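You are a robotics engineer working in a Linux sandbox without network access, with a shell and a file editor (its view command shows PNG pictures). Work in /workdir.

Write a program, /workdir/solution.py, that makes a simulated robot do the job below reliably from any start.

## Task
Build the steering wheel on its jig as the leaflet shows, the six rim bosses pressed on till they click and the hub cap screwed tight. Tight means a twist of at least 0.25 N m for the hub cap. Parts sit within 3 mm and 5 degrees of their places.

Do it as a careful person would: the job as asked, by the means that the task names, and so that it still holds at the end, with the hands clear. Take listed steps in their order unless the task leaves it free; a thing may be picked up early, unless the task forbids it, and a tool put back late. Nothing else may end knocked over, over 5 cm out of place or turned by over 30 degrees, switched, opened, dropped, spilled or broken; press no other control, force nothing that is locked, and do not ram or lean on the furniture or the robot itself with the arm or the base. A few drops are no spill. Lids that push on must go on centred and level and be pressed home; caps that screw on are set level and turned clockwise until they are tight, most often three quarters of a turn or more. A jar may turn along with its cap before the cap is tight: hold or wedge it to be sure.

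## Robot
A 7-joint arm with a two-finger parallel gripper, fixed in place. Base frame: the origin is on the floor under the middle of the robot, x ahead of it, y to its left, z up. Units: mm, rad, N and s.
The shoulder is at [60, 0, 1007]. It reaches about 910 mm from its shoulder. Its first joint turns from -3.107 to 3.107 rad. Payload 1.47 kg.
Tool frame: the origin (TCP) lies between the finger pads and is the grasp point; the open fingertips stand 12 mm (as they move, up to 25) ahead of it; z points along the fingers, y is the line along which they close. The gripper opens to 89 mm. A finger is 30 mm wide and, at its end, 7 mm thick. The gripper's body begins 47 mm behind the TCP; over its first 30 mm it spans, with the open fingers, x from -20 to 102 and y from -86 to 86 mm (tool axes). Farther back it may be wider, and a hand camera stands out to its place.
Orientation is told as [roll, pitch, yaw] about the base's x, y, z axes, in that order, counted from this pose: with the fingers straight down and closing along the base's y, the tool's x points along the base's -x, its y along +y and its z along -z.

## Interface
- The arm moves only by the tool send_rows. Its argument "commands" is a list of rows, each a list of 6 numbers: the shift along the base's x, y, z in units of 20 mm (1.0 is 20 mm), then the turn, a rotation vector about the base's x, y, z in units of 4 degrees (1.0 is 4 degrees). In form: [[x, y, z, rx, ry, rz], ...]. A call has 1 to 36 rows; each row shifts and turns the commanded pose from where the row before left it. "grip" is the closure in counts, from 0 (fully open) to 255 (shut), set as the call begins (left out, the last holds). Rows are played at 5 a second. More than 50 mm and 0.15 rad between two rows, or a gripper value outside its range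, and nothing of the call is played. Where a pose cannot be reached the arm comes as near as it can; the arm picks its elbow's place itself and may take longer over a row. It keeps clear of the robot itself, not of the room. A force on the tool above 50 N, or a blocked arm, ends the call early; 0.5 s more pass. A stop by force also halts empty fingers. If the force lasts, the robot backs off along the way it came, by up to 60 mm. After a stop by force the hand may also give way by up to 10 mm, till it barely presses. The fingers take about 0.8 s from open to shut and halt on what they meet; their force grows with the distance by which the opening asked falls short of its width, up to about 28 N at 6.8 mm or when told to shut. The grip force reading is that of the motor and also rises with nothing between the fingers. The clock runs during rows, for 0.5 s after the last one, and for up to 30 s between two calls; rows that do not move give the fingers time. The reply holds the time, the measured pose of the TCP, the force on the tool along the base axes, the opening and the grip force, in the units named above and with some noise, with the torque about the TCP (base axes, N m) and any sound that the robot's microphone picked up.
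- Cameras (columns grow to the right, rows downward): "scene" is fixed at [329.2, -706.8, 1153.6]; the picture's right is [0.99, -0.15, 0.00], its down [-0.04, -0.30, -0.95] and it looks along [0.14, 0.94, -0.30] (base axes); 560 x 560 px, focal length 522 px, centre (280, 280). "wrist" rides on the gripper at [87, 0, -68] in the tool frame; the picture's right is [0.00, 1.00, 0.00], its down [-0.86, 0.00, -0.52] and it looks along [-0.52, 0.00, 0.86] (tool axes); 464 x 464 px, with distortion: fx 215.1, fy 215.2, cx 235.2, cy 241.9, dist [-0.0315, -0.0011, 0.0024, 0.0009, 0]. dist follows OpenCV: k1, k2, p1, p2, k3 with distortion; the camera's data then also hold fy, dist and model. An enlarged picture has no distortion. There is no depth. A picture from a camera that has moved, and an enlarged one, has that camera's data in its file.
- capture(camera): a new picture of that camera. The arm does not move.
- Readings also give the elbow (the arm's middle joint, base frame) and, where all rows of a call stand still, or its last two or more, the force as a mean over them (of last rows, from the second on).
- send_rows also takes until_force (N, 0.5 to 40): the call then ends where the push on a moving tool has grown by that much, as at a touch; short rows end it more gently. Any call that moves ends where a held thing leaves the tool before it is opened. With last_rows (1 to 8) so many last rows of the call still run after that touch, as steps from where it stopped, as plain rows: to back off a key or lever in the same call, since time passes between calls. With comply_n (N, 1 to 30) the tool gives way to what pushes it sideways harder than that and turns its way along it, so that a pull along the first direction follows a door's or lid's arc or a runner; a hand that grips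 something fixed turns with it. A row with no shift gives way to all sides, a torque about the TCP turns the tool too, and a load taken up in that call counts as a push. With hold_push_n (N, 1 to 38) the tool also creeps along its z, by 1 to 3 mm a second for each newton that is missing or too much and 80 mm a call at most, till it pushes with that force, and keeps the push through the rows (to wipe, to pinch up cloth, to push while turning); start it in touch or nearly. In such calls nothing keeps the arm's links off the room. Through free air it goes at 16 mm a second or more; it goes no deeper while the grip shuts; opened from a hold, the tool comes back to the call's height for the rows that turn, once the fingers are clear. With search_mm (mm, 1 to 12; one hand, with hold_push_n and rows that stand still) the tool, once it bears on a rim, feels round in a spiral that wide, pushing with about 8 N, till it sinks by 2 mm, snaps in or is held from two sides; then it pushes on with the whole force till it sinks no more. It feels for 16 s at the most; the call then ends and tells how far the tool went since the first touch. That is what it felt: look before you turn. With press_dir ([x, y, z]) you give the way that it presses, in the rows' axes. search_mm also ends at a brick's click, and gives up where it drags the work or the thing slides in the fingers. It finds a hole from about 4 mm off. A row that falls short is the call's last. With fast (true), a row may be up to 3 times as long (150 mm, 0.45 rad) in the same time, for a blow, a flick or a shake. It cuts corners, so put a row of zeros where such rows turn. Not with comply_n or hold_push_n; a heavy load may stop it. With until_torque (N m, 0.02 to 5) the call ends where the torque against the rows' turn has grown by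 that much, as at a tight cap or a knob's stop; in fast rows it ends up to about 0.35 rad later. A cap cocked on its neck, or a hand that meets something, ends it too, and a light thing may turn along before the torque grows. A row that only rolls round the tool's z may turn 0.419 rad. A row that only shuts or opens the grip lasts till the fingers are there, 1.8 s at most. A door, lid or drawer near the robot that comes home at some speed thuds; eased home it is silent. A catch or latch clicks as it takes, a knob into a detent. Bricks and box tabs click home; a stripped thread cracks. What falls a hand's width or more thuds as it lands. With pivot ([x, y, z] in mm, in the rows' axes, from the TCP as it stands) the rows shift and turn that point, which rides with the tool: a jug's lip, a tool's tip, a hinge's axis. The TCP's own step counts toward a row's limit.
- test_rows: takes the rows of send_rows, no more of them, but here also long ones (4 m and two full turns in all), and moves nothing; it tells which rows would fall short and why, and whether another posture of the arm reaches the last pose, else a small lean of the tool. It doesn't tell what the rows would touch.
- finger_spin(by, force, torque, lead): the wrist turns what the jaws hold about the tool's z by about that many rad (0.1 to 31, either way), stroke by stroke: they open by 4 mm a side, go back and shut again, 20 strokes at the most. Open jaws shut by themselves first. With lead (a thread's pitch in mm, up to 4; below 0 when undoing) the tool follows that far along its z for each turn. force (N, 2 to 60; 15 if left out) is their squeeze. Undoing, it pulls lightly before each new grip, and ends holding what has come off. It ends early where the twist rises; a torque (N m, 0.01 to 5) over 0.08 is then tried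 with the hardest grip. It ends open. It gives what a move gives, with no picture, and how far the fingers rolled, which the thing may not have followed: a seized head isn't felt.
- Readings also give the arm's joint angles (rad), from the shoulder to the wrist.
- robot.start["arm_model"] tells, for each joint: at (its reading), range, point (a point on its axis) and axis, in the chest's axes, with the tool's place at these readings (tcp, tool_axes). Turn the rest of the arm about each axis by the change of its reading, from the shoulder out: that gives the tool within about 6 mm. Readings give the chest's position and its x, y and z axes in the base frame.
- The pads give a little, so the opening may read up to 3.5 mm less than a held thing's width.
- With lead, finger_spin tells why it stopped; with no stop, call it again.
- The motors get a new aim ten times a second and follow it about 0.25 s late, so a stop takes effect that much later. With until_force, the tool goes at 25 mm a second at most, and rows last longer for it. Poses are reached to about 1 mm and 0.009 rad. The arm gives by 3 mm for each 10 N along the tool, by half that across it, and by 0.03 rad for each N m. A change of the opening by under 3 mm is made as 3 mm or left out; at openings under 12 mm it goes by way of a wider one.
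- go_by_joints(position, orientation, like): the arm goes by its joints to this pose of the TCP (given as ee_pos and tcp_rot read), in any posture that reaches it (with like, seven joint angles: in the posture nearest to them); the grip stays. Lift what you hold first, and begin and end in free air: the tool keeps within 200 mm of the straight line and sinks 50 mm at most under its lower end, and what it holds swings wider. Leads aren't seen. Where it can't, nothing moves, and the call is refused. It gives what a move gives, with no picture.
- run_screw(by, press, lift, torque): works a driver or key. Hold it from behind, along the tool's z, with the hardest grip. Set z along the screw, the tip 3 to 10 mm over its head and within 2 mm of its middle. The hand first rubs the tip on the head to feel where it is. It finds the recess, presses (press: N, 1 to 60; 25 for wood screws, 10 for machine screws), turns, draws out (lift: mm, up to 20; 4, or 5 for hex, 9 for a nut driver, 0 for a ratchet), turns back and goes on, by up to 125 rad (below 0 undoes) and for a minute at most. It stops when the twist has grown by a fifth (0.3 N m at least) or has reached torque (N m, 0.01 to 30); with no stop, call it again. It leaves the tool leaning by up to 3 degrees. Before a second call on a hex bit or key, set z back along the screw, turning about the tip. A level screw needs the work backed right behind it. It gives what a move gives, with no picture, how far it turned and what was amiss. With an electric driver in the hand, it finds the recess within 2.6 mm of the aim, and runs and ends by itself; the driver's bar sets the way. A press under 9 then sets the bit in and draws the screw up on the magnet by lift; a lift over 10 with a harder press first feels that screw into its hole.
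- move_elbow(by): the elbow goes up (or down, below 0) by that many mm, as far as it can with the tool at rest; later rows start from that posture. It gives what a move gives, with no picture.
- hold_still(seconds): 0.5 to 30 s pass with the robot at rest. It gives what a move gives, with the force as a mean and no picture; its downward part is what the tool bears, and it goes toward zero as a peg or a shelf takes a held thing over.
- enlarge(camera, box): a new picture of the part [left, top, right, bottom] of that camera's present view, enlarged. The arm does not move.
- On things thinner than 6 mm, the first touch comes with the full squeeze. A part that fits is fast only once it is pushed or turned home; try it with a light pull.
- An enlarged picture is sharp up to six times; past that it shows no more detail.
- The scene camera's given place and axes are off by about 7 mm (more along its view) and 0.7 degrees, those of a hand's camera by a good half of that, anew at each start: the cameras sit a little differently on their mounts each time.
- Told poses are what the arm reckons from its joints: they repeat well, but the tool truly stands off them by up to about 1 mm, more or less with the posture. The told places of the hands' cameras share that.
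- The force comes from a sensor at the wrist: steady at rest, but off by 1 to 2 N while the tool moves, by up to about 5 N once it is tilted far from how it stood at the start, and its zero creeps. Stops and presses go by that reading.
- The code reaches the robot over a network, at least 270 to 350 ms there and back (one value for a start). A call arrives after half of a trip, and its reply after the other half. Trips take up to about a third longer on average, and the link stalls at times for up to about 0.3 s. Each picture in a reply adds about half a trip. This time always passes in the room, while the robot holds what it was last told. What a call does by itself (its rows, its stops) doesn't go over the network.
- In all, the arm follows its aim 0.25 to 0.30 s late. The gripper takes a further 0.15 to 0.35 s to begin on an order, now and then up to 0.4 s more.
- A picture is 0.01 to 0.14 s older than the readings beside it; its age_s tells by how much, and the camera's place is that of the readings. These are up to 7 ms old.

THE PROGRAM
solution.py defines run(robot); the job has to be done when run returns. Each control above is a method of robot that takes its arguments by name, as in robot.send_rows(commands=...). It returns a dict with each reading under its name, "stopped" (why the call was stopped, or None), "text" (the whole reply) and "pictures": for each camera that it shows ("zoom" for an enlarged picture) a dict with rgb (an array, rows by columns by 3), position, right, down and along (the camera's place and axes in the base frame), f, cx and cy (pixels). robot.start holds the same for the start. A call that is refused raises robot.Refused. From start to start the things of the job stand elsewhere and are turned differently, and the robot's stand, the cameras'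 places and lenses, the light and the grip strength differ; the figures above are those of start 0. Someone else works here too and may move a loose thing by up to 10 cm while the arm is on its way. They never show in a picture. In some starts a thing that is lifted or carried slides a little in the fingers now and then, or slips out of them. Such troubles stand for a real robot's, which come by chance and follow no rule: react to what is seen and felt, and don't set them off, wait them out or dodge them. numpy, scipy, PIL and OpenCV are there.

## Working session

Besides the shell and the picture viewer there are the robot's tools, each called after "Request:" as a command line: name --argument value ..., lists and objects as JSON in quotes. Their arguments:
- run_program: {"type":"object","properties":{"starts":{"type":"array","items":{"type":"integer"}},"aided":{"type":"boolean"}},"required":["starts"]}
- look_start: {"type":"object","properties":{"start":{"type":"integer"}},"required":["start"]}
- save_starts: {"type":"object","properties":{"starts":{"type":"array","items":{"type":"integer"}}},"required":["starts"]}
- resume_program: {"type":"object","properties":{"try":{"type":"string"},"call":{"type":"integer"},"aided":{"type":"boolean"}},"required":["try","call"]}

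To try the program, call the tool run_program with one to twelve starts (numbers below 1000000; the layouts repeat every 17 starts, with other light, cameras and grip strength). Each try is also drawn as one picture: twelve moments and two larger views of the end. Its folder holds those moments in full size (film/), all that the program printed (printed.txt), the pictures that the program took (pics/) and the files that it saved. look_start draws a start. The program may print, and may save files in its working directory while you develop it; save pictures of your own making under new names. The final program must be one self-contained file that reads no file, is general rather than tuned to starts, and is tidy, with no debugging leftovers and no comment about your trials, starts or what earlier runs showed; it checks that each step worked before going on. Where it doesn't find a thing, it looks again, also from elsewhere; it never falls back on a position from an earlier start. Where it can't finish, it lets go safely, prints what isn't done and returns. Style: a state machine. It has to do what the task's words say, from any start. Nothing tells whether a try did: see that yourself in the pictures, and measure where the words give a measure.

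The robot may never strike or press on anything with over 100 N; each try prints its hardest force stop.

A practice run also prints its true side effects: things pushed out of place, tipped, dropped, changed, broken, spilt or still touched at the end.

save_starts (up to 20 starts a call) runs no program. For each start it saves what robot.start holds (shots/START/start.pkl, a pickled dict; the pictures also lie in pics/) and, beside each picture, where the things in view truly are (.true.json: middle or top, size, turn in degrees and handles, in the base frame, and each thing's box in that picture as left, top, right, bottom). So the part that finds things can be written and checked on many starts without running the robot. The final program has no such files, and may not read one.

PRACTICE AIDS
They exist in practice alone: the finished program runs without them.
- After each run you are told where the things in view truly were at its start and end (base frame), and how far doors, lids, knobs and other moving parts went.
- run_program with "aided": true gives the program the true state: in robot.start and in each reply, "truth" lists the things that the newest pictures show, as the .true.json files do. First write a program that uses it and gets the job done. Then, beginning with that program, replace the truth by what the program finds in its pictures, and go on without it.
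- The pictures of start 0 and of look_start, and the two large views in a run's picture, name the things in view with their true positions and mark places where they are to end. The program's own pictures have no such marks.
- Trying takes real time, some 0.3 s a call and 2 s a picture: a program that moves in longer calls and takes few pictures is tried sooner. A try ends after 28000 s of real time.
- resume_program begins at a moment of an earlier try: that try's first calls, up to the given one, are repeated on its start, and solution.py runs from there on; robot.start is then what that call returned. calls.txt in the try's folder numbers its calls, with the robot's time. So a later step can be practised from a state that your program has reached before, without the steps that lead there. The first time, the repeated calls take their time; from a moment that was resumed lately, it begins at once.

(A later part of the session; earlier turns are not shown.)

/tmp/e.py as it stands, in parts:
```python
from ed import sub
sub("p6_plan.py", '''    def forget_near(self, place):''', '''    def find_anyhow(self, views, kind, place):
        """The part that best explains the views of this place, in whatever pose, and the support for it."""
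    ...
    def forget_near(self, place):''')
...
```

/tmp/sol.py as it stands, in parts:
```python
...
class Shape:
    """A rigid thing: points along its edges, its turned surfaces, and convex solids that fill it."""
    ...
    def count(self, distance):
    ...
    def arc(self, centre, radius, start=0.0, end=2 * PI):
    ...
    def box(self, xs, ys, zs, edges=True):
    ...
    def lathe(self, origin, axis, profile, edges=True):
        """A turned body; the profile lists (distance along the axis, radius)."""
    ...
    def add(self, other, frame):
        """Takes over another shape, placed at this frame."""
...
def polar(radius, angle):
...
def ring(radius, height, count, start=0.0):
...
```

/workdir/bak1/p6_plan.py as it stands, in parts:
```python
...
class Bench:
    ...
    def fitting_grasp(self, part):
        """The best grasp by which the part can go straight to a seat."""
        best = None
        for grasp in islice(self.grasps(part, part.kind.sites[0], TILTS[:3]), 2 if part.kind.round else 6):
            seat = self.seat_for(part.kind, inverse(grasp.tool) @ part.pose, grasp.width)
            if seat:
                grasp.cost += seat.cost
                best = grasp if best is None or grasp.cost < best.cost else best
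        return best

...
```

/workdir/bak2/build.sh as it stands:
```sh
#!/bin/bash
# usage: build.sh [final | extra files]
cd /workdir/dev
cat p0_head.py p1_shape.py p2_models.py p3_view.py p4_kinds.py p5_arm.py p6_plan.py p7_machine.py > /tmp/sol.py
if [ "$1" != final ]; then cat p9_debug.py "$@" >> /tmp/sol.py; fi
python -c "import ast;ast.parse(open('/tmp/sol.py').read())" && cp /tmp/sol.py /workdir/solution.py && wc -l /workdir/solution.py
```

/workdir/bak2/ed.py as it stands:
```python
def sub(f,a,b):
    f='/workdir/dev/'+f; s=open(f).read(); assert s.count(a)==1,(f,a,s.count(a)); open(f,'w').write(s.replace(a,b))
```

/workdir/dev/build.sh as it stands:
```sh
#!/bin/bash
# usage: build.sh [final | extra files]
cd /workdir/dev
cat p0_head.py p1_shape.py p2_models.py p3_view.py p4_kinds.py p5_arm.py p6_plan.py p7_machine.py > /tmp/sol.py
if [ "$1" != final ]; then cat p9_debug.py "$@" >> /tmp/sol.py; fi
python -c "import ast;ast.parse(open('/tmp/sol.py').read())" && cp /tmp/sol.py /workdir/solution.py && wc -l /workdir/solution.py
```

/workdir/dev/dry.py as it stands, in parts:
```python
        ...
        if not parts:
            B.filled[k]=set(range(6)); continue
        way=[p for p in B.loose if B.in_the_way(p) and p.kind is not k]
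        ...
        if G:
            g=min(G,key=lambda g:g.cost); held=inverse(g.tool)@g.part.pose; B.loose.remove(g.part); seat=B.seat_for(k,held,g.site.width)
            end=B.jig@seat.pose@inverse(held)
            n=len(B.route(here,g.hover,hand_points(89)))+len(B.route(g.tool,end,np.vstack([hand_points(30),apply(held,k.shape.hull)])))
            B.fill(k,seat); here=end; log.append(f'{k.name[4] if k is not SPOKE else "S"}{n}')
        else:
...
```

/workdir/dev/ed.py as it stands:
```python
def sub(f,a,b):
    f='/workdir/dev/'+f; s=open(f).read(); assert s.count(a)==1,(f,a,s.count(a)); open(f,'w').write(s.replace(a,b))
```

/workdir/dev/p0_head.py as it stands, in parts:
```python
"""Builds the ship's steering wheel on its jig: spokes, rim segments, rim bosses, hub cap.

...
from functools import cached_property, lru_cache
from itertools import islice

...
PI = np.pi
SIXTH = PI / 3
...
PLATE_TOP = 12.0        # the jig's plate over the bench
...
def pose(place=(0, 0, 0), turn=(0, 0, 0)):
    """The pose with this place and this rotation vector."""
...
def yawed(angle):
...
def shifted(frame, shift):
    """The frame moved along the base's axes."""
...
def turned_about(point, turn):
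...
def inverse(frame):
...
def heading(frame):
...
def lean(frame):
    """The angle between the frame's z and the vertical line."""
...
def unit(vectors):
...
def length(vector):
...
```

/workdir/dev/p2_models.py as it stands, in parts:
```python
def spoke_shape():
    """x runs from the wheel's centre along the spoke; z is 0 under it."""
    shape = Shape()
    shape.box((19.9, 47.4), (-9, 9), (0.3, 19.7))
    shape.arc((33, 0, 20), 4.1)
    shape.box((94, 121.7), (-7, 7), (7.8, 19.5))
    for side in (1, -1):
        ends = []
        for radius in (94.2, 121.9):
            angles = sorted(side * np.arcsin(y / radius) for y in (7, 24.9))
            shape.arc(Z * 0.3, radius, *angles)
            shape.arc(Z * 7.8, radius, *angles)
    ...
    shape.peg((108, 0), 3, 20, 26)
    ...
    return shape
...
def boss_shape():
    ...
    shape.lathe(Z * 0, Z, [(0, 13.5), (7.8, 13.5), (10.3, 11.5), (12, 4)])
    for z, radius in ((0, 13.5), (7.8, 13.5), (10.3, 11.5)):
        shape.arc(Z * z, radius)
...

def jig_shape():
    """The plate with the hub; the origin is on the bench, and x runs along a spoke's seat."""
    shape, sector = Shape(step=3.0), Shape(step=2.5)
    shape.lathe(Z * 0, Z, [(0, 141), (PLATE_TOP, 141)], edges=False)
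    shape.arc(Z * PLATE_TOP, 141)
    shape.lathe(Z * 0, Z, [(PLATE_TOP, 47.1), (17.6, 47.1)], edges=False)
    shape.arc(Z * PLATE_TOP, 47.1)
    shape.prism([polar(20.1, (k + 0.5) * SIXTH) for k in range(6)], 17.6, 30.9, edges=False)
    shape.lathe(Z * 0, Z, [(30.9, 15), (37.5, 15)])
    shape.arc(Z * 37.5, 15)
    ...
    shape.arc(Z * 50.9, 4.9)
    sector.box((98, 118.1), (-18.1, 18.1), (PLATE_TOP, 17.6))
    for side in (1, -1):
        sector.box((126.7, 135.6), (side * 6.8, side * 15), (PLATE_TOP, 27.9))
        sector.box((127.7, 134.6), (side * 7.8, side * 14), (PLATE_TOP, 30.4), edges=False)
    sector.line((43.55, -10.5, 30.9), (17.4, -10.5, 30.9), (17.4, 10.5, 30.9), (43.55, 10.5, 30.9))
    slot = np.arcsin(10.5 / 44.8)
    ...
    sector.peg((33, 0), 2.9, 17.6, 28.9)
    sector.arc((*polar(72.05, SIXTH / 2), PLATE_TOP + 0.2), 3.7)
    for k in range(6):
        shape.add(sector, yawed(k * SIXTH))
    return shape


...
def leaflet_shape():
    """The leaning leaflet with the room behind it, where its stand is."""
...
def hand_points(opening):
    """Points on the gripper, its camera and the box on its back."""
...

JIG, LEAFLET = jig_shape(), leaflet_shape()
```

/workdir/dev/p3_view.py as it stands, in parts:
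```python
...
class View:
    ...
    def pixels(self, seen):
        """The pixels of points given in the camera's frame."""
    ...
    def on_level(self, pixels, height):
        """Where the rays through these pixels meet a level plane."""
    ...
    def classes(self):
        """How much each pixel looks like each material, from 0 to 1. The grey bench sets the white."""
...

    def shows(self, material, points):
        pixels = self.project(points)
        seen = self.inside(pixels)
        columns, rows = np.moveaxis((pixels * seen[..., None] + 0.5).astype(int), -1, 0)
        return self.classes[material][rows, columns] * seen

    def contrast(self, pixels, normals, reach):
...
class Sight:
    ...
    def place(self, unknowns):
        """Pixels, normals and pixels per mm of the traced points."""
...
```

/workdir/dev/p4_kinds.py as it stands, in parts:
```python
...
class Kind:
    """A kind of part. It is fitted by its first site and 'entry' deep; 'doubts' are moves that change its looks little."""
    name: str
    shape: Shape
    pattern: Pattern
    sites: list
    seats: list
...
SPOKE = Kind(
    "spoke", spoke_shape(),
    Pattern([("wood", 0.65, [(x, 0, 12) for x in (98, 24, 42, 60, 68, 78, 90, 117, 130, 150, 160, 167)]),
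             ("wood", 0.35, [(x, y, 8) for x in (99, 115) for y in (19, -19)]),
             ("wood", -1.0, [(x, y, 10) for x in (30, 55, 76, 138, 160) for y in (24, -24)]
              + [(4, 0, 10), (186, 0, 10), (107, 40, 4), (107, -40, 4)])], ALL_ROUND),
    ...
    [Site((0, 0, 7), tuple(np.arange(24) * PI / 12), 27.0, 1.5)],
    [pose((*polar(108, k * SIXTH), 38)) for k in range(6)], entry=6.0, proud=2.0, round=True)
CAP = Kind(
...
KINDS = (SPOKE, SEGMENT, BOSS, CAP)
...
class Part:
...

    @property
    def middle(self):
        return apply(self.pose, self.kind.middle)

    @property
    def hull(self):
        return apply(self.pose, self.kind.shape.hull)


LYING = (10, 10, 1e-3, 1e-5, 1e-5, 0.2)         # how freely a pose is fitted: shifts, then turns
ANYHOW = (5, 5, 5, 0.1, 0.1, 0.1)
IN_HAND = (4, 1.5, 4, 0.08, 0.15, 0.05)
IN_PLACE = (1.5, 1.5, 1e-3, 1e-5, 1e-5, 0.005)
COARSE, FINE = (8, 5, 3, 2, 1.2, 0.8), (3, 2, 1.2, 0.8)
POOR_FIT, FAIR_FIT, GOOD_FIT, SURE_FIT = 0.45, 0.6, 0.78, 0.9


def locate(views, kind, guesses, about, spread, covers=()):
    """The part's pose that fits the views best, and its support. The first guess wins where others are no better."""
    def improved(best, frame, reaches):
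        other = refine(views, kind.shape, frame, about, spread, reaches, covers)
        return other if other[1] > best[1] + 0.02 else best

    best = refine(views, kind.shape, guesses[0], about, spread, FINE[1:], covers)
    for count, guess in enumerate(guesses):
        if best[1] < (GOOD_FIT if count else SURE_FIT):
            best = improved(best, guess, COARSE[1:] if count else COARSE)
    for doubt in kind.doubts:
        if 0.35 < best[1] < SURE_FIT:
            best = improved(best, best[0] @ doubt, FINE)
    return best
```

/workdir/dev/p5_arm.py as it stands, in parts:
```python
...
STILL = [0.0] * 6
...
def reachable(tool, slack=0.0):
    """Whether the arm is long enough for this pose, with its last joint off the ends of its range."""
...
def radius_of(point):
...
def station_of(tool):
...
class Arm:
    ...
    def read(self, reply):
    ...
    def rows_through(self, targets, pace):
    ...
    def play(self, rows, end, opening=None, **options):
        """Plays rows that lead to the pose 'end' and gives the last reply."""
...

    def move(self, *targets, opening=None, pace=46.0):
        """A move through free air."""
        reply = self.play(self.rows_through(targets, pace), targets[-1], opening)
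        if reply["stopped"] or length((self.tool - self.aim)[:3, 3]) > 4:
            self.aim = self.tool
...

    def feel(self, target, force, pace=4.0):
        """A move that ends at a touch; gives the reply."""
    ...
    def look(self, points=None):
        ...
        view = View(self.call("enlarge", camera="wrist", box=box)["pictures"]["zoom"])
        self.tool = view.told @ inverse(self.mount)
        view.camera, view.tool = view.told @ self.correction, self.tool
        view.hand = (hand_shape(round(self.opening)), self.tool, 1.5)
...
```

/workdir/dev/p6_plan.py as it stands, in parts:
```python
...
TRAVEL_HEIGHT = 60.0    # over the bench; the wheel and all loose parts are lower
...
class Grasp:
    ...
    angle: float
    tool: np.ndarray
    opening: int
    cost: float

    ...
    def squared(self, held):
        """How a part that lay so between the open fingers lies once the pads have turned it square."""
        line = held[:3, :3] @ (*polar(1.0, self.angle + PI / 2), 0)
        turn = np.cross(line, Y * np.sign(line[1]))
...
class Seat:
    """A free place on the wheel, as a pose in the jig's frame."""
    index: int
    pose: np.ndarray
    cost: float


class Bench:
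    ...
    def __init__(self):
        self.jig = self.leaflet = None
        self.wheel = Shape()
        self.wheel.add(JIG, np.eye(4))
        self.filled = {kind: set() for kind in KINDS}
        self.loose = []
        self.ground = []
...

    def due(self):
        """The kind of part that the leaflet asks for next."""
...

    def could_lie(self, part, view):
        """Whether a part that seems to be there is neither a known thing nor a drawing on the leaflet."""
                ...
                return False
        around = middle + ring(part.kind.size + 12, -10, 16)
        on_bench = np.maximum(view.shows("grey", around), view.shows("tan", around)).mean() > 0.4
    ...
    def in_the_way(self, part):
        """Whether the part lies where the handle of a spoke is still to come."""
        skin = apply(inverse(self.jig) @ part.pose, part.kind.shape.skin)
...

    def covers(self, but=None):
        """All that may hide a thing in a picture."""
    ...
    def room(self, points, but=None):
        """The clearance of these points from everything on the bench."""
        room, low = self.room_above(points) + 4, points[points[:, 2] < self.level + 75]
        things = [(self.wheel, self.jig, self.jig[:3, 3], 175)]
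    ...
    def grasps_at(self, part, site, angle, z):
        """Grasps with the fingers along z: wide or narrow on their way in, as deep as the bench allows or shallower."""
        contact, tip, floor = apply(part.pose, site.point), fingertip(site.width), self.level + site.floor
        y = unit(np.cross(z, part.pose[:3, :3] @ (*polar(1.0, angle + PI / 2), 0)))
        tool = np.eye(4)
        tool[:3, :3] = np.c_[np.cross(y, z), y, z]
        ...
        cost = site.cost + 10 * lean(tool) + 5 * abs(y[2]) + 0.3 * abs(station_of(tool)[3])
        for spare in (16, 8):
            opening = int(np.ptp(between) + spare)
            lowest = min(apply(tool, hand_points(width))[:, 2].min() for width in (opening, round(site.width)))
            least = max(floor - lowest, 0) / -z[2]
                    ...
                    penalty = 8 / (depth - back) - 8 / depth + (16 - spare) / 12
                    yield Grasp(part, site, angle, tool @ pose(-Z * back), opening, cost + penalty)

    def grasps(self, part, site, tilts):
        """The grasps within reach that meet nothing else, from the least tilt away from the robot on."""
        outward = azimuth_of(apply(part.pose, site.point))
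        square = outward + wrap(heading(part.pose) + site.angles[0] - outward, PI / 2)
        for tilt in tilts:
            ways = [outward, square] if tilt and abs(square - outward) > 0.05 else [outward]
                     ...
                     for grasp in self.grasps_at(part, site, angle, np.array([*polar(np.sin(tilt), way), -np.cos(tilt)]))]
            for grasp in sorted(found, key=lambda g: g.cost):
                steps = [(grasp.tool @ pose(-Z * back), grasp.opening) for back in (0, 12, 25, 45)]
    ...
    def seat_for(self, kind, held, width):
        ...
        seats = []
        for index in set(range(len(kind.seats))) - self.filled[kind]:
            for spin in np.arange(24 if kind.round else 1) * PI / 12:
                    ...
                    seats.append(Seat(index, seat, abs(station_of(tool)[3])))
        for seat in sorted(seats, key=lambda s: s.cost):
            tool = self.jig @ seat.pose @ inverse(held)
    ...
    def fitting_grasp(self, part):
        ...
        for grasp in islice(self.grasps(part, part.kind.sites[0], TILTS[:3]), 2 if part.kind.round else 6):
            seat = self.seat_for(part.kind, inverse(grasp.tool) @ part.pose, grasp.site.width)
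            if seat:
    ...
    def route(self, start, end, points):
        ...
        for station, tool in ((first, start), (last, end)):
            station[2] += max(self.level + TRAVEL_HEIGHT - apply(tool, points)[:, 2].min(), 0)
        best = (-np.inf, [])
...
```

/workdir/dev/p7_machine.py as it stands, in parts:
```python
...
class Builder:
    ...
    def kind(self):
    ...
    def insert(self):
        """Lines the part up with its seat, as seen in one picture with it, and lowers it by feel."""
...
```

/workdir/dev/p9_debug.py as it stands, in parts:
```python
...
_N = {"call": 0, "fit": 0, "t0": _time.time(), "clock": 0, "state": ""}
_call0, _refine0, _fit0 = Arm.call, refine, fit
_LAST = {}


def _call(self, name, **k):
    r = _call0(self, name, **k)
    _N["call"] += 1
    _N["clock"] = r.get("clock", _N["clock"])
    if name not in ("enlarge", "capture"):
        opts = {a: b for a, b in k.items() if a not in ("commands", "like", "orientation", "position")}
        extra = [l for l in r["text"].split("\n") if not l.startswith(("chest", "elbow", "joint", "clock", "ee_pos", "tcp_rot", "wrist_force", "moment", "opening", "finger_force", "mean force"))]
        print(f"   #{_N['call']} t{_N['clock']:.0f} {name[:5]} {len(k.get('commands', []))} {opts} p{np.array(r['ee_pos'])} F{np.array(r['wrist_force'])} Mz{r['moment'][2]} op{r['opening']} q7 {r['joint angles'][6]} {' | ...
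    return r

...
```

```bash
cd /workdir/dev; cp /tmp/e.py /tmp/e2.py; cp ed.py /tmp/ed.py; cat > /tmp/e1.py <<'E'
from ed import sub
sub("p2_models.py", '''def jig_shape():
    """The plate with the hub; the origin is on the bench, and x runs along a spoke's seat."""
    shape, sector = Shape(step=3.0), Shape(step=2.5)
    shape.lathe(Z * 0, Z, [(0, 141), (PLATE_TOP, 141)], edges=False)
    shape.arc(Z * PLATE_TOP, 141)
''', '''def hub_shape():
    """The hub as it sits on the jig, with its slots, its pegs and its thread."""
    shape, sector = Shape(step=3.0), Shape(step=2.5)
''')
PADS = '''    sector.box((98, 118.1), (-18.1, 18.1), (PLATE_TOP, 17.6))
    for side in (1, -1):
        sector.box((126.7, 135.6), (side * 6.8, side * 15), (PLATE_TOP, 27.9))
        sector.box((127.7, 134.6), (side * 7.8, side * 14), (PLATE_TOP, 30.4), edges=False)
'''
END = '''    for k in range(6):
        shape.add(sector, yawed(k * SIXTH))
    return shape
'''
ARC = "    sector.arc((*polar(72.05, SIXTH / 2), PLATE_TOP + 0.2), 3.7)\n"
sub("p2_models.py", PADS, '')
sub("p2_models.py", ARC + END, END + '''

def jig_shape():
    """The plate with its pads, its posts and the hub; the origin is on the bench, and x runs along a spoke's seat."""
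    shape, sector = Shape(step=3.0), Shape(step=2.5)
    shape.lathe(Z * 0, Z, [(0, 141), (PLATE_TOP, 141)], edges=False)
    shape.arc(Z * PLATE_TOP, 141)
    shape.add(HUB, np.eye(4))
''' + PADS + ARC + END)
sub("p2_models.py", "JIG, LEAFLET = jig_shape(), leaflet_shape()", "HUB = hub_shape()\nJIG, LEAFLET = jig_shape(), leaflet_shape()")
sub("p2_models.py", "    shape.arc((33, 0, 20), 4.1)\n", "    shape.arc((33, 0, 20), 4.1)\n    shape.arc((33, 0, 0), 4.1)\n")
sub("p2_models.py", "((0, 13.5), (7.8, 13.5), (10.3, 11.5)):", "((0, 4.0), (0, 13.5), (7.8, 13.5), (10.3, 11.5)):")
sub("p3_view.py", '''    def shows(self, material, points):
''', '''    def values(self, chart, points):
        """What a chart over the picture's pixels holds for these points; 0 outside of it."""
''')
sub("p3_view.py", '''        return self.classes[material][rows, columns] * seen
''', '''        return chart[rows, columns] * seen

    def shows(self, material, points):
        return self.values(self.classes[material], points)

    def covered(self, things):
        """The pixels on or next to these things, each given as (shape, pose, ...)."""
        mask = np.zeros(self.rgb.shape[:2], np.uint8)
        for shape, frame, *_ in things:
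            into = inverse(self.camera) @ frame
            for seen in (apply(into, corners) for corners in shape.corners):
                if seen[:, 2].min() > 5:
                    cv2.fillConvexPoly(mask, cv2.convexHull(np.round(self.pixels(seen)).astype(np.int32)), 1)
        return cv2.dilate(mask, np.ones((5, 5))) > 0
''')
sub("p4_kinds.py", "    name: str\n    shape: Shape\n", "    name: str\n    material: str\n    shape: Shape\n")
for n, m in (("spoke", "wood"), ("rim segment", "wood"), ("rim boss", "brass"), ("hub cap", "brass")):
    sub("p4_kinds.py", f'"{n}", ', f'"{n}", "{m}", ')
sub("p4_kinds.py", "entry=6.0, proud=2.0, round=True)", "entry=6.0, proud=2.0, round=True,\n    doubts=(turned_about(Z * 6, X * PI),))")
sub("p4_kinds.py", '''        return apply(self.pose, self.kind.shape.hull)
''', '''        return apply(self.pose, self.kind.shape.hull)

    def apart(self, frame, weights=(1, 1, 1)):
        """How far the part lies from that pose, at its worst point; a round part's spin doesn't count."""
        spin = heading(inverse(frame) @ self.pose) if self.kind.round else 0.0
        return np.linalg.norm((self.hull - apply(frame @ yawed(spin), self.kind.shape.hull)) * weights, axis=1).max()
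''')
open("p4_kinds.py", "a").write('''

def rough_poses(views, charts, kind, place, level):
    """Poses of a part that lies anyhow near this place, one for each way to rest and to point, the likeliest first.

    The charts tell, pixel by pixel, what speaks for the part; random poses are bred toward the best of them.
    """
    random, flock, kept = np.random.default_rng(0), 800, 40
    points = random.choice(kind.shape.skin, 50, replace=False) - kind.middle
    found = []
    for roll, yaw in product((0, PI, PI / 2, -PI / 2), np.arange(4) * PI / 2):
        rest = Rotation.from_rotvec(X * roll)
        scatter = np.array([10 + kind.size / 4, 10 + kind.size / 4, 12, 0.2, 0.2, 0.6])
        poses = np.tile([*place, 0, 0, yaw], (flock, 1))
        for scale in (1, *0.3 * 0.8 ** np.arange(11)):
            poses += random.normal(size=poses.shape) * scatter * scale
            turns = Rotation.from_euler("xyz", poses[:, 3:]) * rest
            spots = points @ turns.inv().as_matrix() + poses[:, None, :3]
            scores = np.mean([view.values(chart, spots) for view, chart in zip(views, charts)], (0, 2))
            scores -= 0.05 * np.maximum(level - spots[..., 2].min(1), 0) + 0.2 * (poses[:, 3:5] ** 2).sum(1)
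            order = np.argsort(-scores)
            poses = np.repeat(poses[order[:kept]], flock // kept, 0)
        found.append((scores.max(), pose(poses[0, :3], turns[order[0]].as_rotvec()) @ pose(-kind.middle)))
    return [frame for _, frame in sorted(found, key=lambda pair: -pair[0])]
''')
sub("p0_head.py", "from itertools import islice", "from itertools import islice, product")
sub("p5_arm.py", '''pace=46.0):
        """A move through free air."""
        reply = self.play(self.rows_through(targets, pace), targets[-1], opening)
''', '''pace=46.0, **options):
        """A move through free air; what it misses its end by is partly made up for in the next one."""
        reply = self.play(self.rows_through(targets, pace), targets[-1], opening, **options)
''')
sub("p5_arm.py", '''    def feel(self,''', '''    def back_off(self, shift):
        """A short way out of trouble; the next move starts from wherever it ends."""
        end = shifted(self.aim, shift)
        self.play(self.rows_through([end], 12.0) + [STILL], end)
        self.aim = self.tool

    def feel(self,''')
sub("p5_arm.py", '''        self.tool = view.told @ inverse(self.mount)
''', '''        self.mount[:3, 3] += 0.25 * (inverse(self.tool) @ view.told - self.mount)[:3, 3]
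        self.tool = view.told @ inverse(self.mount)
''')
F = "p6_plan.py"
sub(F, "    tool: np.ndarray\n", "    tool: np.ndarray\n    width: float\n")
sub(F, "line = held[:3, :3] @ (*polar(1.0, self.angle + PI / 2), 0)", "line = held[:3, :3] @ (*polar(1.0, self.angle), 0)")
sub(F, '''    """A free place on the wheel, as a pose in the jig's frame."""
    index: int
    pose: np.ndarray
    cost: float
''', '''    """A place on the wheel, as a pose in the jig's frame."""
    kind: Kind
    index: int
    pose: np.ndarray
    cost: float = 0.0
''')
sub(F, '''        self.wheel = Shape()
        self.wheel.add(JIG, np.eye(4))
        self.filled = {kind: set() for kind in KINDS}
''', '''        self.wheel = JIG
        self.filled = []
''')
s = open(F).read()
a, b = s.index("    def due(self):"), s.index("    def could_lie(")
s = s[:a] + '''    @property
    def clear_height(self):
        """The height above which nothing is in the way."""
        return max([self.level + TRAVEL_HEIGHT] + [part.hull[:, 2].max() + 10 for part in self.loose])

    def free_seats(self, kind):
        taken = [seat.index for seat in self.filled if seat.kind is kind]
        return [Seat(kind, index, frame) for index, frame in enumerate(kind.seats) if index not in taken]

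    def due(self):
        """The kind of part that the leaflet asks for next."""
        return next(filter(self.free_seats, KINDS), None)

    def unaccounted(self, kind):
        return len(self.free_seats(kind)) > sum(part.kind is kind for part in self.loose)

    def on_seat(self, seat):
        return Part(seat.kind, self.jig @ seat.pose)

    def seat_under(self, part):
        """The free seat that the part lies on, home or not yet pressed or screwed down, if any."""
        return next((seat for seat in self.free_seats(part.kind) for proud in (0, 0.5, 1)
                     if part.apart(shifted(self.on_seat(seat).pose, Z * proud * part.kind.proud)) < 3), None)

    def set_filled(self, seats):
        self.filled, self.wheel = seats, Shape()
        self.wheel.add(JIG, np.eye(4))
        for seat in seats:
            self.wheel.add(seat.kind.shape, seat.pose)

    def surrounded(self, view, place, radius):
        """Whether the view shows the bench or the jig round this place."""
        around = place + ring(radius, -10, 16)
        return radius_of(place) < 930 and np.maximum(view.shows("grey", around), view.shows("tan", around)).mean() > 0.4

''' + s[b:]
a, b = s.index("        around = middle + ring("), s.index("    def forget_near(")
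s = s[:a] + '''        return self.surrounded(view, part.middle, part.kind.size + 12) and self.unaccounted(part.kind) and self.room(middle) > 6

    def evidence(self, view, kind):
        """What each pixel says for (1) or against (-1) a further part of this kind; known things say little."""
        alike = [part for part in self.loose + [self.on_seat(seat) for seat in self.filled] if part.kind.material == kind.material]
        known = [(part.kind.shape, part.pose) for part in alike] + [(HUB, self.jig)] * (kind.material == "wood")
        chart = 2 * view.classes[kind.material] - 1
        chart = np.where(view.covered(known), np.minimum(chart, 0.2), chart)
        return np.where(view.covered([view.hand] + [(LEAFLET, self.leaflet)] * (self.leaflet is not None)), 0, chart)

    def suspects(self, view, kind):
        """The places where the view shows more of this kind's material than is known, the largest first."""
        patches = cv2.morphologyEx(np.uint8(self.evidence(view, kind) > 0.3), cv2.MORPH_OPEN, np.ones((4, 4)))
        _, _, sizes, centres = cv2.connectedComponentsWithStats(cv2.morphologyEx(patches, cv2.MORPH_CLOSE, np.ones((15, 15))))
        places = view.on_level(centres[1:], self.level + 20)
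        areas = sizes[1:, cv2.CC_STAT_AREA] * (np.linalg.norm(places - view.camera[:3, 3], axis=1) / view.focal) ** 2
        return [place for area, place in sorted(zip(areas, places), key=lambda pair: -pair[0])
                if 150 < area < 9000 and (length(place - self.jig[:3, 3]) < 170 or self.surrounded(view, place, kind.size + 20))]

''' + s[b:]
a, b = s.index('        """Whether the part lies where the handle'), s.index("    def covers(")
s = s[:a] + '''        """Whether the part lies on the jig, or where the handle of a spoke is still to come."""
        skin = apply(inverse(self.jig) @ part.pose, part.kind.shape.skin)
        for seat in self.free_seats(SPOKE):
            x, y, z = apply(inverse(seat.pose), skin).T
            if ((x > 120) & (x < 176) & (abs(y) < 13) & (z > -4)).any():
                return True
        return np.linalg.norm(skin[:, :2], axis=1).min() < 135

''' + s[b:]
a, b = s.index("        for index in set(range(len(kind.seats)))"), s.index("        for seat in sorted(seats")
s = s[:a] + '''        for seat, spin in product(self.free_seats(kind), np.arange(24 if kind.round else 1) * PI / 12):
            tool = self.jig @ seat.pose @ yawed(spin) @ inverse(held)
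            if reachable(tool) and lean(tool) < 0.3 and tool[2, 2] < 0:
                seats.append(Seat(kind, seat.index, seat.pose @ yawed(spin), abs(station_of(tool)[3])))
''' + s[b:]
a, b = s.index("        for tilt in tilts:"), s.index("            for grasp in sorted(found")
s = s[:a] + '''        ways = [outward, square] if abs(square - outward) > 0.05 else [outward]
        fans = [[np.array([*polar(np.sin(tilt), way), -np.cos(tilt)]) for way in ways[:1 + bool(tilt)]] for tilt in tilts]
        if 0.05 < lean(part.pose) < 0.7:
            fans.insert(0, [-part.pose[:3, 2] * np.sign(part.pose[2, 2])])
        for fan in fans:
            found = [grasp for z in fan for angle in site.angles for grasp in self.grasps_at(part, site, angle, z)]
''' + s[b:]
open(F, "w").write(s)
sub(F, "self.level + 75]", "self.clear_height + 15]")
sub(F, '''        y = unit(np.cross(z, part.pose[:3, :3] @ (*polar(1.0, angle + PI / 2), 0)))
''', '''        on_edge = part.kind.round and lean(part.pose) > 1.0
        y = unit(np.cross(z, part.pose[:3, :3] @ (Z * np.sign(np.cos(angle)) if on_edge else (*polar(1.0, angle + PI / 2), 0))))
''')
sub(F, "        for spare in (16, 8):\n", "        width = min(site.width, np.ptp(between))\n        for spare in (16, 8):\n")
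sub(F, "hand_points(width))[:, 2].min() for width in (opening, round(site.width)))", "hand_points(gap))[:, 2].min() for gap in (opening, round(width)))")
sub(F, "tool @ pose(-Z * back), opening, cost + penalty)", "tool @ pose(-Z * back), width, opening, cost + penalty)")
sub(F, "nothing else, from the least tilt away from the robot on.", "nothing else: square to a part that leans, then from the least tilt on.")
sub(F, "part.pose, grasp.site.width)", "part.pose, grasp.width)")
sub(F, "max(self.level + TRAVEL_HEIGHT - apply", "max(self.clear_height - apply")
E
python /tmp/e1.py && python /tmp/e2.py && ./build.sh
sed -i 's/B.filled\[k\]=set(range(6)); continue/B.set_filled(B.filled+B.free_seats(k)); continue/; s/g.site.width/g.width/; s/B.fill(k,seat)/B.set_filled(B.filled+[seat])/' dry.py; python dry.py 9 10 11 12 13 14 15 16
```

```text
1846 /workdir/solution.py
9 3.7s S18 S36 S18 S56 [spoke r747 tilt17 roll0 tw-0.1 at[60.  0. 10.] op34 ->r630] S28 [spoke r440 tilt0 roll0 tw-0.4 at[155.   0.   8.] op26 ->r420] S29 s33 s38 s21 s31 s32 [rim segment r273 tilt0 roll0 tw-1.5 at[106.  19.   9.] op45 ->r330] s50 b27 b33 b17 [rim boss r785 tilt21 roll-0 tw0.0 at[10. -0. 11.] op43 ->r630] b28
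10 1.8s S18 S48 S19 S34 S28 NO GRASP spoke [812] s23 s25 s32 s21 s36 s46 b27 b28 b32 b25
11 2.2s WAY [rim segment r482 tilt0 roll0 tw-0.0 at[101. -36.   9.] op45 ->r480] S23 S21 S24 S18 S40 [spoke r783 tilt9 roll-8 tw-1.1 at[155.  -0.  10.] op34 ->r630] S26 s24 s19 s17 s55 s48 s33 b30 b22 [rim boss r801 tilt25 roll-0 tw-0.0 at[10.  0. 12.] op43 ->r630] b21 [rim boss r855 tilt45 roll-0 tw-0.0 at[ 7.  0. 15.] op42 ->r630] b28
12 1.9s WAY [rim segment r226 tilt0 roll0 tw1.2 at[107.  -0.   9.] op45 ->r330] S25 S34 S16 S60 [spoke r781 tilt5 roll3 tw0.7 at[155.   0.   8.] op34 ->r630] S33 [spoke r838 tilt17 roll-0 tw0.2 at[147.   0.  10.] op34 ->r630] S35 s22 s26 s30 s35 s39 s50 b32 b24 b23 b38
13 2.0s S15 S24 S50 S52 S24 S37 s16 s26 s41 s27 s27 s35 b38 b25 b22 [rim boss r759 tilt13 roll-0 tw-0.0 at[10. -0.  9.] op43 ->r630] b20
14 2.0s WAY [rim segment r362 tilt0 roll0 tw0.4 at[101.  36.   9.] op45 ->r360] S21 S26 S23 S60 S36 [spoke r814 tilt13 roll0 tw-0.4 at[147.   0.  10.] op34 ->r630] S31 s23 s23 s19 s19 s26 s38 b27 b14 b28 b17
15 1.8s S20 S14 S31 S36 S31 S34 s33 s19 s33 s36 s23 [rim segment r770 tilt9 roll0 tw0.7 at[101. -35.  13.] op45 ->r630] s21 b24 b15 b21 b34
16 1.9s S31 S22 S42 S28 S24 S29 s38 s21 s14 s37 s32 s38 b30 b30 b28 b12
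```

```bash
cd /workdir/dev; cat > /tmp/e.py <<'E'
from ed import sub
sub("p9_debug.py", '_LAST = {}\n', '''_LAST = {}
_print0 = print


def print(*a, **k):
    s = " ".join(map(str, a))
    with open("log.txt", "a") as f:
        f.write(s + "\\n")
    if not s.startswith(("   ", "==")):
        _print0(f"{_N['call']} " + s.replace("; the commanded pose is now the measured one", "").replace("a move fell short: ", "")[:130])
''')
E
python /tmp/e.py; ./build.sh
```

```text
1855 /workdir/solution.py
```

Request:
run_program --starts '[9,10,11,12,13,14,15,16]'

```text
start 9: the program ran to its end; ended at 939 s after 521 calls; force stops 0; side effects: none; picture: runs/021_start9/film.png
truly, at the start (base frame, mm): wheel spoke middle [148.0, 444.0, 753.0], turned -132.0 degrees; wheel spoke middle [70.0, 500.0, 753.0], turned -126.0 degrees; wheel spoke middle [-79.0, 618.0, 753.0], turned -166.0 degrees; wheel spoke middle [220.0, 410.0, 753.0], turned -131.0 degrees; wheel spoke middle [204.0, 633.0, 753.0], turned -150.0 degrees; wheel spoke middle [130.0, 744.0, 753.0], turned -100.0 degrees; rim segment middle [751.0, 280.0, 750.0], turned 105.0 degrees; rim segment middle [611.0, -35.0, 750.0], turned 126.0 degrees; rim segment middle [724.0, -107.0, 750.0], turned -76.0 degrees; rim segment middle [278.0, 164.0, 750.0], turned -156.0 degrees; rim segment middle [625.0, 199.0, 750.0], turned 41.0 degrees; rim segment middle [699.0, 135.0, 750.0], turned -52.0 degrees; rim boss middle [753.0, 36.0, 746.0], turned -131.0 degrees; rim boss middle [435.0, 127.0, 746.0], turned 178.0 degrees; rim boss middle [825.0, 178.0, 746.0], turned 64.0 degrees; rim boss middle [491.0, 108.0, 746.0], turned -98.0 degrees
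truly, at the end (base frame, mm): wheel spoke middle [358.0, 219.0, 771.0], turned -105.0 degrees; wheel spoke middle [315.0, 378.0, 771.0], turned 135.0 degrees; wheel spoke middle [474.0, 335.0, 771.0], turned 15.0 degrees; wheel spoke middle [290.0, 287.0, 771.0], turned -165.0 degrees; wheel spoke middle [406.0, 402.0, 771.0], turned 75.0 degrees; wheel spoke middle [449.0, 243.0, 771.0], turned -45.0 degrees; rim segment middle [309.0, 238.0, 768.0], turned -135.0 degrees; rim segment middle [283.0, 338.0, 768.0], turned 165.0 degrees; rim segment middle [409.0, 211.0, 768.0], turned -75.0 degrees; rim segment middle [455.0, 384.0, 768.0], turned 45.0 degrees; rim segment middle [356.0, 411.0, 768.0], turned 105.0 degrees; rim segment middle [482.0, 284.0, 768.0], turned -15.0 degrees; rim boss middle [306.0, 387.0, 784.0], turned -74.0 degrees; rim boss middle [354.0, 207.0, 784.0], turned -170.0 degrees; rim boss middle [486.0, 339.0, 784.0], turned 95.0 degrees; rim boss middle [410.0, 415.0, 784.0], turned -65.0 degrees
144 INSERT: the spoke stays 7.6 mm over its seat
521 spoke: done
521 rim segment: done
521 rim boss: done
521 hub cap: done

start 10: the program ran to its end; ended at 250 s after 156 calls; force stops 0; side effects: none; picture: runs/021_start10/film.png
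truly, at the start (base frame, mm): wheel spoke middle [329.0, 333.0, 753.0], turned -111.0 degrees; wheel spoke middle [374.0, 472.0, 753.0], turned -167.0 degrees; wheel spoke middle [416.0, 665.0, 753.0], turned 83.0 degrees; wheel spoke middle [612.0, 412.0, 753.0], turned -173.0 degrees; wheel spoke middle [580.0, 500.0, 753.0], turned -179.0 degrees; wheel spoke middle [597.0, 609.0, 753.0], turned 160.0 degrees; rim segment middle [328.0, -40.0, 750.0], turned 4.0 degrees; rim segment middle [590.0, -201.0, 750.0], turned 163.0 degrees; rim segment middle [765.0, -193.0, 750.0], turned -161.0 degrees; rim segment middle [582.0, -85.0, 750.0], turned 116.0 degrees; rim segment middle [334.0, -224.0, 750.0], turned -121.0 degrees; rim segment middle [474.0, -366.0, 750.0], turned 138.0 degrees; rim boss middle [331.0, -342.0, 746.0], turned -25.0 degrees; rim boss middle [480.0, -142.0, 746.0], turned 42.0 degrees; rim boss middle [679.0, -126.0, 746.0], turned -7.0 degrees; rim boss middle [520.0, -230.0, 746.0], turned -118.0 degrees
truly, at the end (base frame, mm): wheel spoke middle [358.0, 103.0, 771.0], turned -150.0 degrees; wheel spoke middle [523.0, 198.0, 771.0], turned 30.0 degrees; wheel spoke middle [523.0, 103.0, 771.0], turned -30.0 degrees; wheel spoke middle [357.0, 198.0, 771.0], turned 150.0 degrees; wheel spoke middle [440.0, 54.0, 771.0], turned -90.0 degrees; wheel spoke middle [597.0, 609.0, 753.0], turned 160.0 degrees; rim segment middle [328.0, -40.0, 750.0], turned 4.0 degrees; rim segment middle [590.0, -201.0, 750.0], turned 163.0 degrees; rim segment middle [765.0, -193.0, 750.0], turned -161.0 degrees; rim segment middle [582.0, -85.0, 750.0], turned 116.0 degrees; rim segment middle [334.0, -224.0, 750.0], turned -121.0 degrees;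 rim segment middle [474.0, -366.0, 750.0], turned 138.0 degrees; rim boss middle [331.0, -342.0, 746.0], turned -25.0 degrees; rim boss middle [480.0, -142.0, 746.0], turned 42.0 degrees; rim boss middle [679.0, -126.0, 746.0], turned -7.0 degrees; rim boss middle [520.0, -230.0, 746.0], turned -118.0 degrees
154 No spoke can be gripped.
156 spoke: NOT DONE, 1 of 6 not fitted
156 rim segment: NOT DONE, 6 of 6 not fitted
156 rim boss: NOT DONE, 6 of 6 not fitted
156 hub cap: NOT DONE, 1 of 1 not fitted

start 11: the program ran to its end; ended at 1105 s after 616 calls; force stops 0; side effects: none; picture: runs/021_start11/film.png
truly, at the start (base frame, mm): wheel spoke middle [114.0, 402.0, 753.0], turned -2.0 degrees; wheel spoke middle [35.0, 549.0, 753.0], turned -135.0 degrees; wheel spoke middle [-65.0, 681.0, 753.0], turned -29.0 degrees; wheel spoke middle [251.0, 619.0, 753.0], turned -135.0 degrees; wheel spoke middle [195.0, 679.0, 753.0], turned 47.0 degrees; wheel spoke middle [123.0, 780.0, 753.0], turned -152.0 degrees; rim segment middle [483.0, 230.0, 750.0], turned 137.0 degrees; rim segment middle [713.0, -62.0, 750.0], turned -58.0 degrees; rim segment middle [513.0, 53.0, 750.0], turned -51.0 degrees; rim segment middle [591.0, 327.0, 750.0], turned -54.0 degrees; rim segment middle [781.0, 42.0, 750.0], turned -157.0 degrees; rim segment middle [731.0, 322.0, 750.0], turned -83.0 degrees; rim boss middle [621.0, 9.0, 746.0], turned 3.0 degrees; rim boss middle [582.0, 115.0, 746.0], turned -71.0 degrees; rim boss middle [896.0, 181.0, 746.0], turned 50.0 degrees; rim boss middle [810.0, 282.0, 746.0], turned 54.0 degrees
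truly, at the end (base frame, mm): wheel spoke middle [371.0, 438.0, 771.0], turned 75.0 degrees; wheel spoke middle [321.0, 254.0, 771.0], turned -105.0 degrees; wheel spoke middle [255.0, 322.0, 771.0], turned -165.0 degrees; wheel spoke middle [439.0, 371.0, 771.0], turned 15.0 degrees; wheel spoke middle [279.0, 413.0, 771.0], turned 135.0 degrees; wheel spoke middle [414.0, 279.0, 771.0], turned -45.0 degrees; rim segment middle [247.0, 374.0, 768.0], turned 165.0 degrees; rim segment middle [320.0, 446.0, 768.0], turned 105.0 degrees; rim segment middle [447.0, 320.0, 768.0], turned -15.0 degrees; rim segment middle [373.0, 246.0, 768.0], turned -74.0 degrees; rim segment middle [419.0, 419.0, 768.0], turned 46.0 degrees; rim segment middle [274.0, 274.0, 768.0], turned -136.0 degrees; rim boss middle [451.0, 375.0, 784.0], turned 47.0 degrees; rim boss middle [270.0, 423.0, 784.0], turned 54.0 degrees; rim boss middle [423.0, 270.0, 784.0], turned 65.0 degrees; rim boss middle [374.0, 450.0, 784.0], turned 95.0 degrees
84 INSERT: the spoke has slid in the hand
95 PARK: the spoke isn't seen where it was set down
126 GRIP: the spoke has been moved
161 INSERT: the spoke has slid in the hand
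376 CARRY: stopped in row 5: the held thing left the tool
555 CARRY: stopped in row 3: the held thing left the tool
616 spoke: done
616 rim segment: done
616 rim boss: done
616 hub cap: done

start 12: the program ran to its end; ended at 1047 s after 582 calls; force stops 0; side effects: none; picture: runs/021_start12/film.png
truly, at the start (base frame, mm): wheel spoke middle [383.0, 480.0, 753.0], turned -105.0 degrees; wheel spoke middle [262.0, 525.0, 753.0], turned -82.0 degrees; wheel spoke middle [516.0, 634.0, 753.0], turned -90.0 degrees; wheel spoke middle [368.0, 329.0, 753.0], turned -160.0 degrees; wheel spoke middle [581.0, 475.0, 753.0], turned -178.0 degrees; wheel spoke middle [622.0, 621.0, 753.0], turned -123.0 degrees; rim segment middle [318.0, -122.0, 750.0], turned -171.0 degrees; rim segment middle [609.0, -207.0, 750.0], turned -106.0 degrees; rim segment middle [448.0, -399.0, 750.0], turned 78.0 degrees; rim segment middle [285.0, 15.0, 750.0], turned 165.0 degrees; rim segment middle [513.0, -207.0, 750.0], turned 1.0 degrees; rim segment middle [683.0, -319.0, 750.0], turned -91.0 degrees; rim boss middle [377.0, -253.0, 746.0], turned -40.0 degrees; rim boss middle [417.0, -163.0, 746.0], turned -128.0 degrees; rim boss middle [303.0, -368.0, 746.0], turned -175.0 degrees; rim boss middle [506.0, -317.0, 746.0], turned 139.0 degrees
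truly, at the end (base frame, mm): wheel spoke middle [358.0, 102.0, 771.0], turned -150.0 degrees; wheel spoke middle [522.0, 198.0, 771.0], turned 30.0 degrees; wheel spoke middle [440.0, 55.0, 771.0], turned -90.0 degrees; wheel spoke middle [357.0, 197.0, 771.0], turned 150.0 degrees; wheel spoke middle [522.0, 102.0, 771.0], turned -30.0 degrees; wheel spoke middle [440.0, 245.0, 771.0], turned 90.0 degrees; rim segment middle [543.0, 150.0, 768.0], turned 0.0 degrees; rim segment middle [492.0, 60.0, 768.0], turned -60.0 degrees; rim segment middle [388.0, 239.0, 768.0], turned 120.0 degrees; rim segment middle [337.0, 150.0, 768.0], turned -180.0 degrees; rim segment middle [492.0, 239.0, 768.0], turned 60.0 degrees; rim segment middle [389.0, 61.0, 768.0], turned -120.0 degrees; rim boss middle [346.0, 204.0, 784.0], turned 30.0 degrees; rim boss middle [533.0, 96.0, 784.0], turned -115.0 degrees; rim boss middle [440.0, 257.0, 784.0], turned -87.0 degrees; rim boss middle [440.0, 42.0, 784.0], turned 176.0 degrees
231 CARRY: stopped in row 5: the held thing left the tool
376 CARRY: stopped in row 6: the held thing left the tool
554 CARRY: stopped in row 4: the held thing left the tool
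582 spoke: done
582 rim segment: done
582 rim boss: done
582 hub cap: done

start 13: the program ran to its end; ended at 1029 s after 538 calls; force stops 0; side effects: none; picture: runs/021_start13/film.png
truly, at the start (base frame, mm): wheel spoke middle [420.0, 166.0, 753.0], turned -173.0 degrees; wheel spoke middle [377.0, 305.0, 753.0], turned 179.0 degrees; wheel spoke middle [371.0, 411.0, 753.0], turned 175.0 degrees; wheel spoke middle [572.0, 270.0, 753.0], turned -175.0 degrees; wheel spoke middle [553.0, 358.0, 753.0], turned 175.0 degrees; wheel spoke middle [563.0, 516.0, 753.0], turned -57.0 degrees; rim segment middle [335.0, -202.0, 750.0], turned -115.0 degrees; rim segment middle [339.0, -289.0, 750.0], turned -85.0 degrees; rim segment middle [344.0, -551.0, 750.0], turned 172.0 degrees; rim segment middle [523.0, -210.0, 750.0], turned 5.0 degrees; rim segment middle [602.0, -352.0, 750.0], turned 39.0 degrees; rim segment middle [610.0, -187.0, 750.0], turned -172.0 degrees; rim boss middle [278.0, -413.0, 746.0], turned -13.0 degrees; rim boss middle [300.0, -365.0, 746.0], turned -157.0 degrees; rim boss middle [691.0, -309.0, 746.0], turned 136.0 degrees; rim boss middle [717.0, -381.0, 746.0], turned 91.0 degrees
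truly, at the end (base frame, mm): wheel spoke middle [358.0, -48.0, 771.0], turned -150.0 degrees; wheel spoke middle [522.0, 48.0, 771.0], turned 30.0 degrees; wheel spoke middle [522.0, -48.0, 771.0], turned -30.0 degrees; wheel spoke middle [358.0, 47.0, 771.0], turned 150.0 degrees; wheel spoke middle [440.0, 95.0, 771.0], turned 90.0 degrees; wheel spoke middle [440.0, -96.0, 771.0], turned -90.0 degrees; rim segment middle [389.0, -90.0, 768.0], turned -120.0 degrees; rim segment middle [337.0, 0.0, 768.0], turned 180.0 degrees; rim segment middle [492.0, -90.0, 768.0], turned -60.0 degrees; rim segment middle [492.0, 89.0, 768.0], turned 60.0 degrees; rim segment middle [388.0, 89.0, 768.0], turned 120.0 degrees; rim segment middle [543.0, 0.0, 768.0], turned -1.0 degrees; rim boss middle [534.0, 54.0, 784.0], turned 50.0 degrees; rim boss middle [440.0, 108.0, 784.0], turned -86.0 degrees; rim boss middle [440.0, -108.0, 784.0], turned 148.0 degrees; rim boss middle [533.0, -54.0, 784.0], turned 107.0 degrees
116 GRIP: the spoke has been moved
131 SEEK spoke at [385.34 307.93 760.27] call 131 support 0.77 middle [377.25 304.93 753.12] up 1.00 low -0.3 rjig 312
137 SEEK spoke at [408.21 463.41 760.27] call 137 support 0.69 middle [405.79 466.76 753.23] up 1.00 low -0.2 rjig 468
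538 spoke: done
538 rim segment: done
538 rim boss: done
538 hub cap: done

start 14: the program ran to its end; ended at 969 s after 531 calls; force stops 0; side effects: none; picture: runs/021_start14/film.png
truly, at the start (base frame, mm): wheel spoke middle [385.0, 660.0, 753.0], turned -171.0 degrees; wheel spoke middle [361.0, 382.0, 753.0], turned -51.0 degrees; wheel spoke middle [376.0, 531.0, 753.0], turned 174.0 degrees; wheel spoke middle [536.0, 411.0, 753.0], turned -171.0 degrees; wheel spoke middle [550.0, 491.0, 753.0], turned -180.0 degrees; wheel spoke middle [586.0, 621.0, 753.0], turned -151.0 degrees; rim segment middle [319.0, -49.0, 750.0], turned -173.0 degrees; rim segment middle [338.0, -157.0, 750.0], turned -92.0 degrees; rim segment middle [382.0, -222.0, 750.0], turned -80.0 degrees; rim segment middle [603.0, -47.0, 750.0], turned 66.0 degrees; rim segment middle [422.0, -18.0, 750.0], turned 89.0 degrees; rim segment middle [660.0, -385.0, 750.0], turned 6.0 degrees; rim boss middle [520.0, -152.0, 746.0], turned -83.0 degrees; rim boss middle [485.0, -86.0, 746.0], turned -84.0 degrees; rim boss middle [272.0, 60.0, 746.0], turned 136.0 degrees; rim boss middle [400.0, -281.0, 746.0], turned -94.0 degrees
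truly, at the end (base frame, mm): wheel spoke middle [440.0, 55.0, 771.0], turned -90.0 degrees; wheel spoke middle [522.0, 198.0, 771.0], turned 30.0 degrees; wheel spoke middle [357.0, 198.0, 771.0], turned 150.0 degrees; wheel spoke middle [357.0, 103.0, 771.0], turned -150.0 degrees; wheel spoke middle [523.0, 103.0, 771.0], turned -30.0 degrees; wheel spoke middle [440.0, 246.0, 771.0], turned 90.0 degrees; rim segment middle [543.0, 150.0, 768.0], turned 0.0 degrees; rim segment middle [492.0, 61.0, 768.0], turned -61.0 degrees; rim segment middle [388.0, 61.0, 768.0], turned -120.0 degrees; rim segment middle [491.0, 240.0, 768.0], turned 59.0 degrees; rim segment middle [388.0, 240.0, 768.0], turned 120.0 degrees; rim segment middle [336.0, 150.0, 768.0], turned 179.0 degrees; rim boss middle [440.0, 43.0, 784.0], turned -65.0 degrees; rim boss middle [534.0, 96.0, 784.0], turned -58.0 degrees; rim boss middle [346.0, 96.0, 784.0], turned 134.0 degrees; rim boss middle [440.0, 259.0, 784.0], turned -24.0 degrees
503 GRIP: stopped in row 4: the held thing left the tool
531 spoke: done
531 rim segment: done
531 rim boss: done
531 hub cap: done

start 15: the program ran to its end; ended at 943 s after 494 calls; force stops 0; side effects: none; picture: runs/021_start15/film.png
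truly, at the start (base frame, mm): wheel spoke middle [70.0, 535.0, 753.0], turned -44.0 degrees; wheel spoke middle [180.0, 408.0, 753.0], turned -113.0 degrees; wheel spoke middle [-28.0, 529.0, 753.0], turned 132.0 degrees; wheel spoke middle [299.0, 676.0, 753.0], turned 48.0 degrees; wheel spoke middle [132.0, 661.0, 753.0], turned -156.0 degrees; wheel spoke middle [-54.0, 686.0, 753.0], turned 43.0 degrees; rim segment middle [551.0, 10.0, 750.0], turned 140.0 degrees; rim segment middle [568.0, 386.0, 750.0], turned -46.0 degrees; rim segment middle [750.0, 342.0, 750.0], turned -9.0 degrees; rim segment middle [509.0, 223.0, 750.0], turned -162.0 degrees; rim segment middle [653.0, -95.0, 750.0], turned 58.0 degrees; rim segment middle [673.0, 121.0, 750.0], turned 110.0 degrees; rim boss middle [501.0, 37.0, 746.0], turned -136.0 degrees; rim boss middle [440.0, 173.0, 746.0], turned -2.0 degrees; rim boss middle [350.0, 156.0, 746.0], turned -138.0 degrees; rim boss middle [768.0, 84.0, 746.0], turned -53.0 degrees
truly, at the end (base frame, mm): wheel spoke middle [254.0, 321.0, 771.0], turned -165.0 degrees; wheel spoke middle [321.0, 255.0, 771.0], turned -105.0 degrees; wheel spoke middle [438.0, 371.0, 771.0], turned 15.0 degrees; wheel spoke middle [371.0, 438.0, 771.0], turned 75.0 degrees; wheel spoke middle [414.0, 279.0, 771.0], turned -45.0 degrees; wheel spoke middle [279.0, 414.0, 771.0], turned 135.0 degrees; rim segment middle [446.0, 319.0, 768.0], turned -15.0 degrees; rim segment middle [373.0, 247.0, 768.0], turned -75.0 degrees; rim segment middle [419.0, 419.0, 768.0], turned 45.0 degrees; rim segment middle [273.0, 273.0, 768.0], turned -135.0 degrees; rim segment middle [320.0, 446.0, 768.0], turned 105.0 degrees; rim segment middle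 [247.0, 373.0, 768.0], turned 165.0 degrees; rim boss middle [450.0, 374.0, 784.0], turned -99.0 degrees; rim boss middle [242.0, 318.0, 784.0], turned 31.0 degrees; rim boss middle [270.0, 423.0, 784.0], turned -107.0 degrees; rim boss middle [423.0, 270.0, 784.0], turned -31.0 degrees
82 INSERT: the spoke has slid in the hand
104 INSERT: the spoke has slid in the hand
494 spoke: done
494 rim segment: done
494 rim boss: done
494 hub cap: done

start 16: the program ran to its end; ended at 896 s after 494 calls; force stops 0; side effects: none; picture: runs/021_start16/film.png
truly, at the start (base frame, mm): wheel spoke middle [327.0, 218.0, 753.0], turned -80.0 degrees; wheel spoke middle [384.0, 347.0, 753.0], turned -177.0 degrees; wheel spoke middle [378.0, 506.0, 753.0], turned 140.0 degrees; wheel spoke middle [541.0, 261.0, 753.0], turned -178.0 degrees; wheel spoke middle [654.0, 341.0, 753.0], turned 171.0 degrees; wheel spoke middle [548.0, 458.0, 753.0], turned -159.0 degrees; rim segment middle [352.0, -233.0, 750.0], turned -85.0 degrees; rim segment middle [601.0, -339.0, 750.0], turned -63.0 degrees; rim segment middle [372.0, -366.0, 750.0], turned 22.0 degrees; rim segment middle [543.0, -488.0, 750.0], turned -3.0 degrees; rim segment middle [461.0, -283.0, 750.0], turned 169.0 degrees; rim segment middle [565.0, -223.0, 750.0], turned -150.0 degrees; rim boss middle [287.0, -161.0, 746.0], turned 63.0 degrees; rim boss middle [312.0, -453.0, 746.0], turned -174.0 degrees; rim boss middle [354.0, -153.0, 746.0], turned -163.0 degrees; rim boss middle [369.0, -489.0, 746.0], turned -75.0 degrees
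truly, at the end (base frame, mm): wheel spoke middle [523.0, -48.0, 771.0], turned -30.0 degrees; wheel spoke middle [440.0, -96.0, 771.0], turned -90.0 degrees; wheel spoke middle [522.0, 48.0, 771.0], turned 30.0 degrees; wheel spoke middle [357.0, -47.0, 771.0], turned -150.0 degrees; wheel spoke middle [440.0, 95.0, 771.0], turned 90.0 degrees; wheel spoke middle [357.0, 48.0, 771.0], turned 150.0 degrees; rim segment middle [388.0, -89.0, 768.0], turned -120.0 degrees; rim segment middle [492.0, -90.0, 768.0], turned -60.0 degrees; rim segment middle [387.0, 89.0, 768.0], turned 119.0 degrees; rim segment middle [492.0, 89.0, 768.0], turned 60.0 degrees; rim segment middle [336.0, 0.0, 768.0], turned 180.0 degrees; rim segment middle [544.0, 0.0, 768.0], turned 0.0 degrees; rim boss middle [346.0, 54.0, 784.0], turned 114.0 degrees; rim boss middle [346.0, -54.0, 784.0], turned -125.0 degrees; rim boss middle [534.0, -54.0, 784.0], turned -180.0 degrees; rim boss middle [440.0, -108.0, 784.0], turned -32.0 degrees
199 GRIP: the rim segment has been moved
494 spoke: done
494 rim segment: done
494 rim boss: done
494 hub cap: done
```

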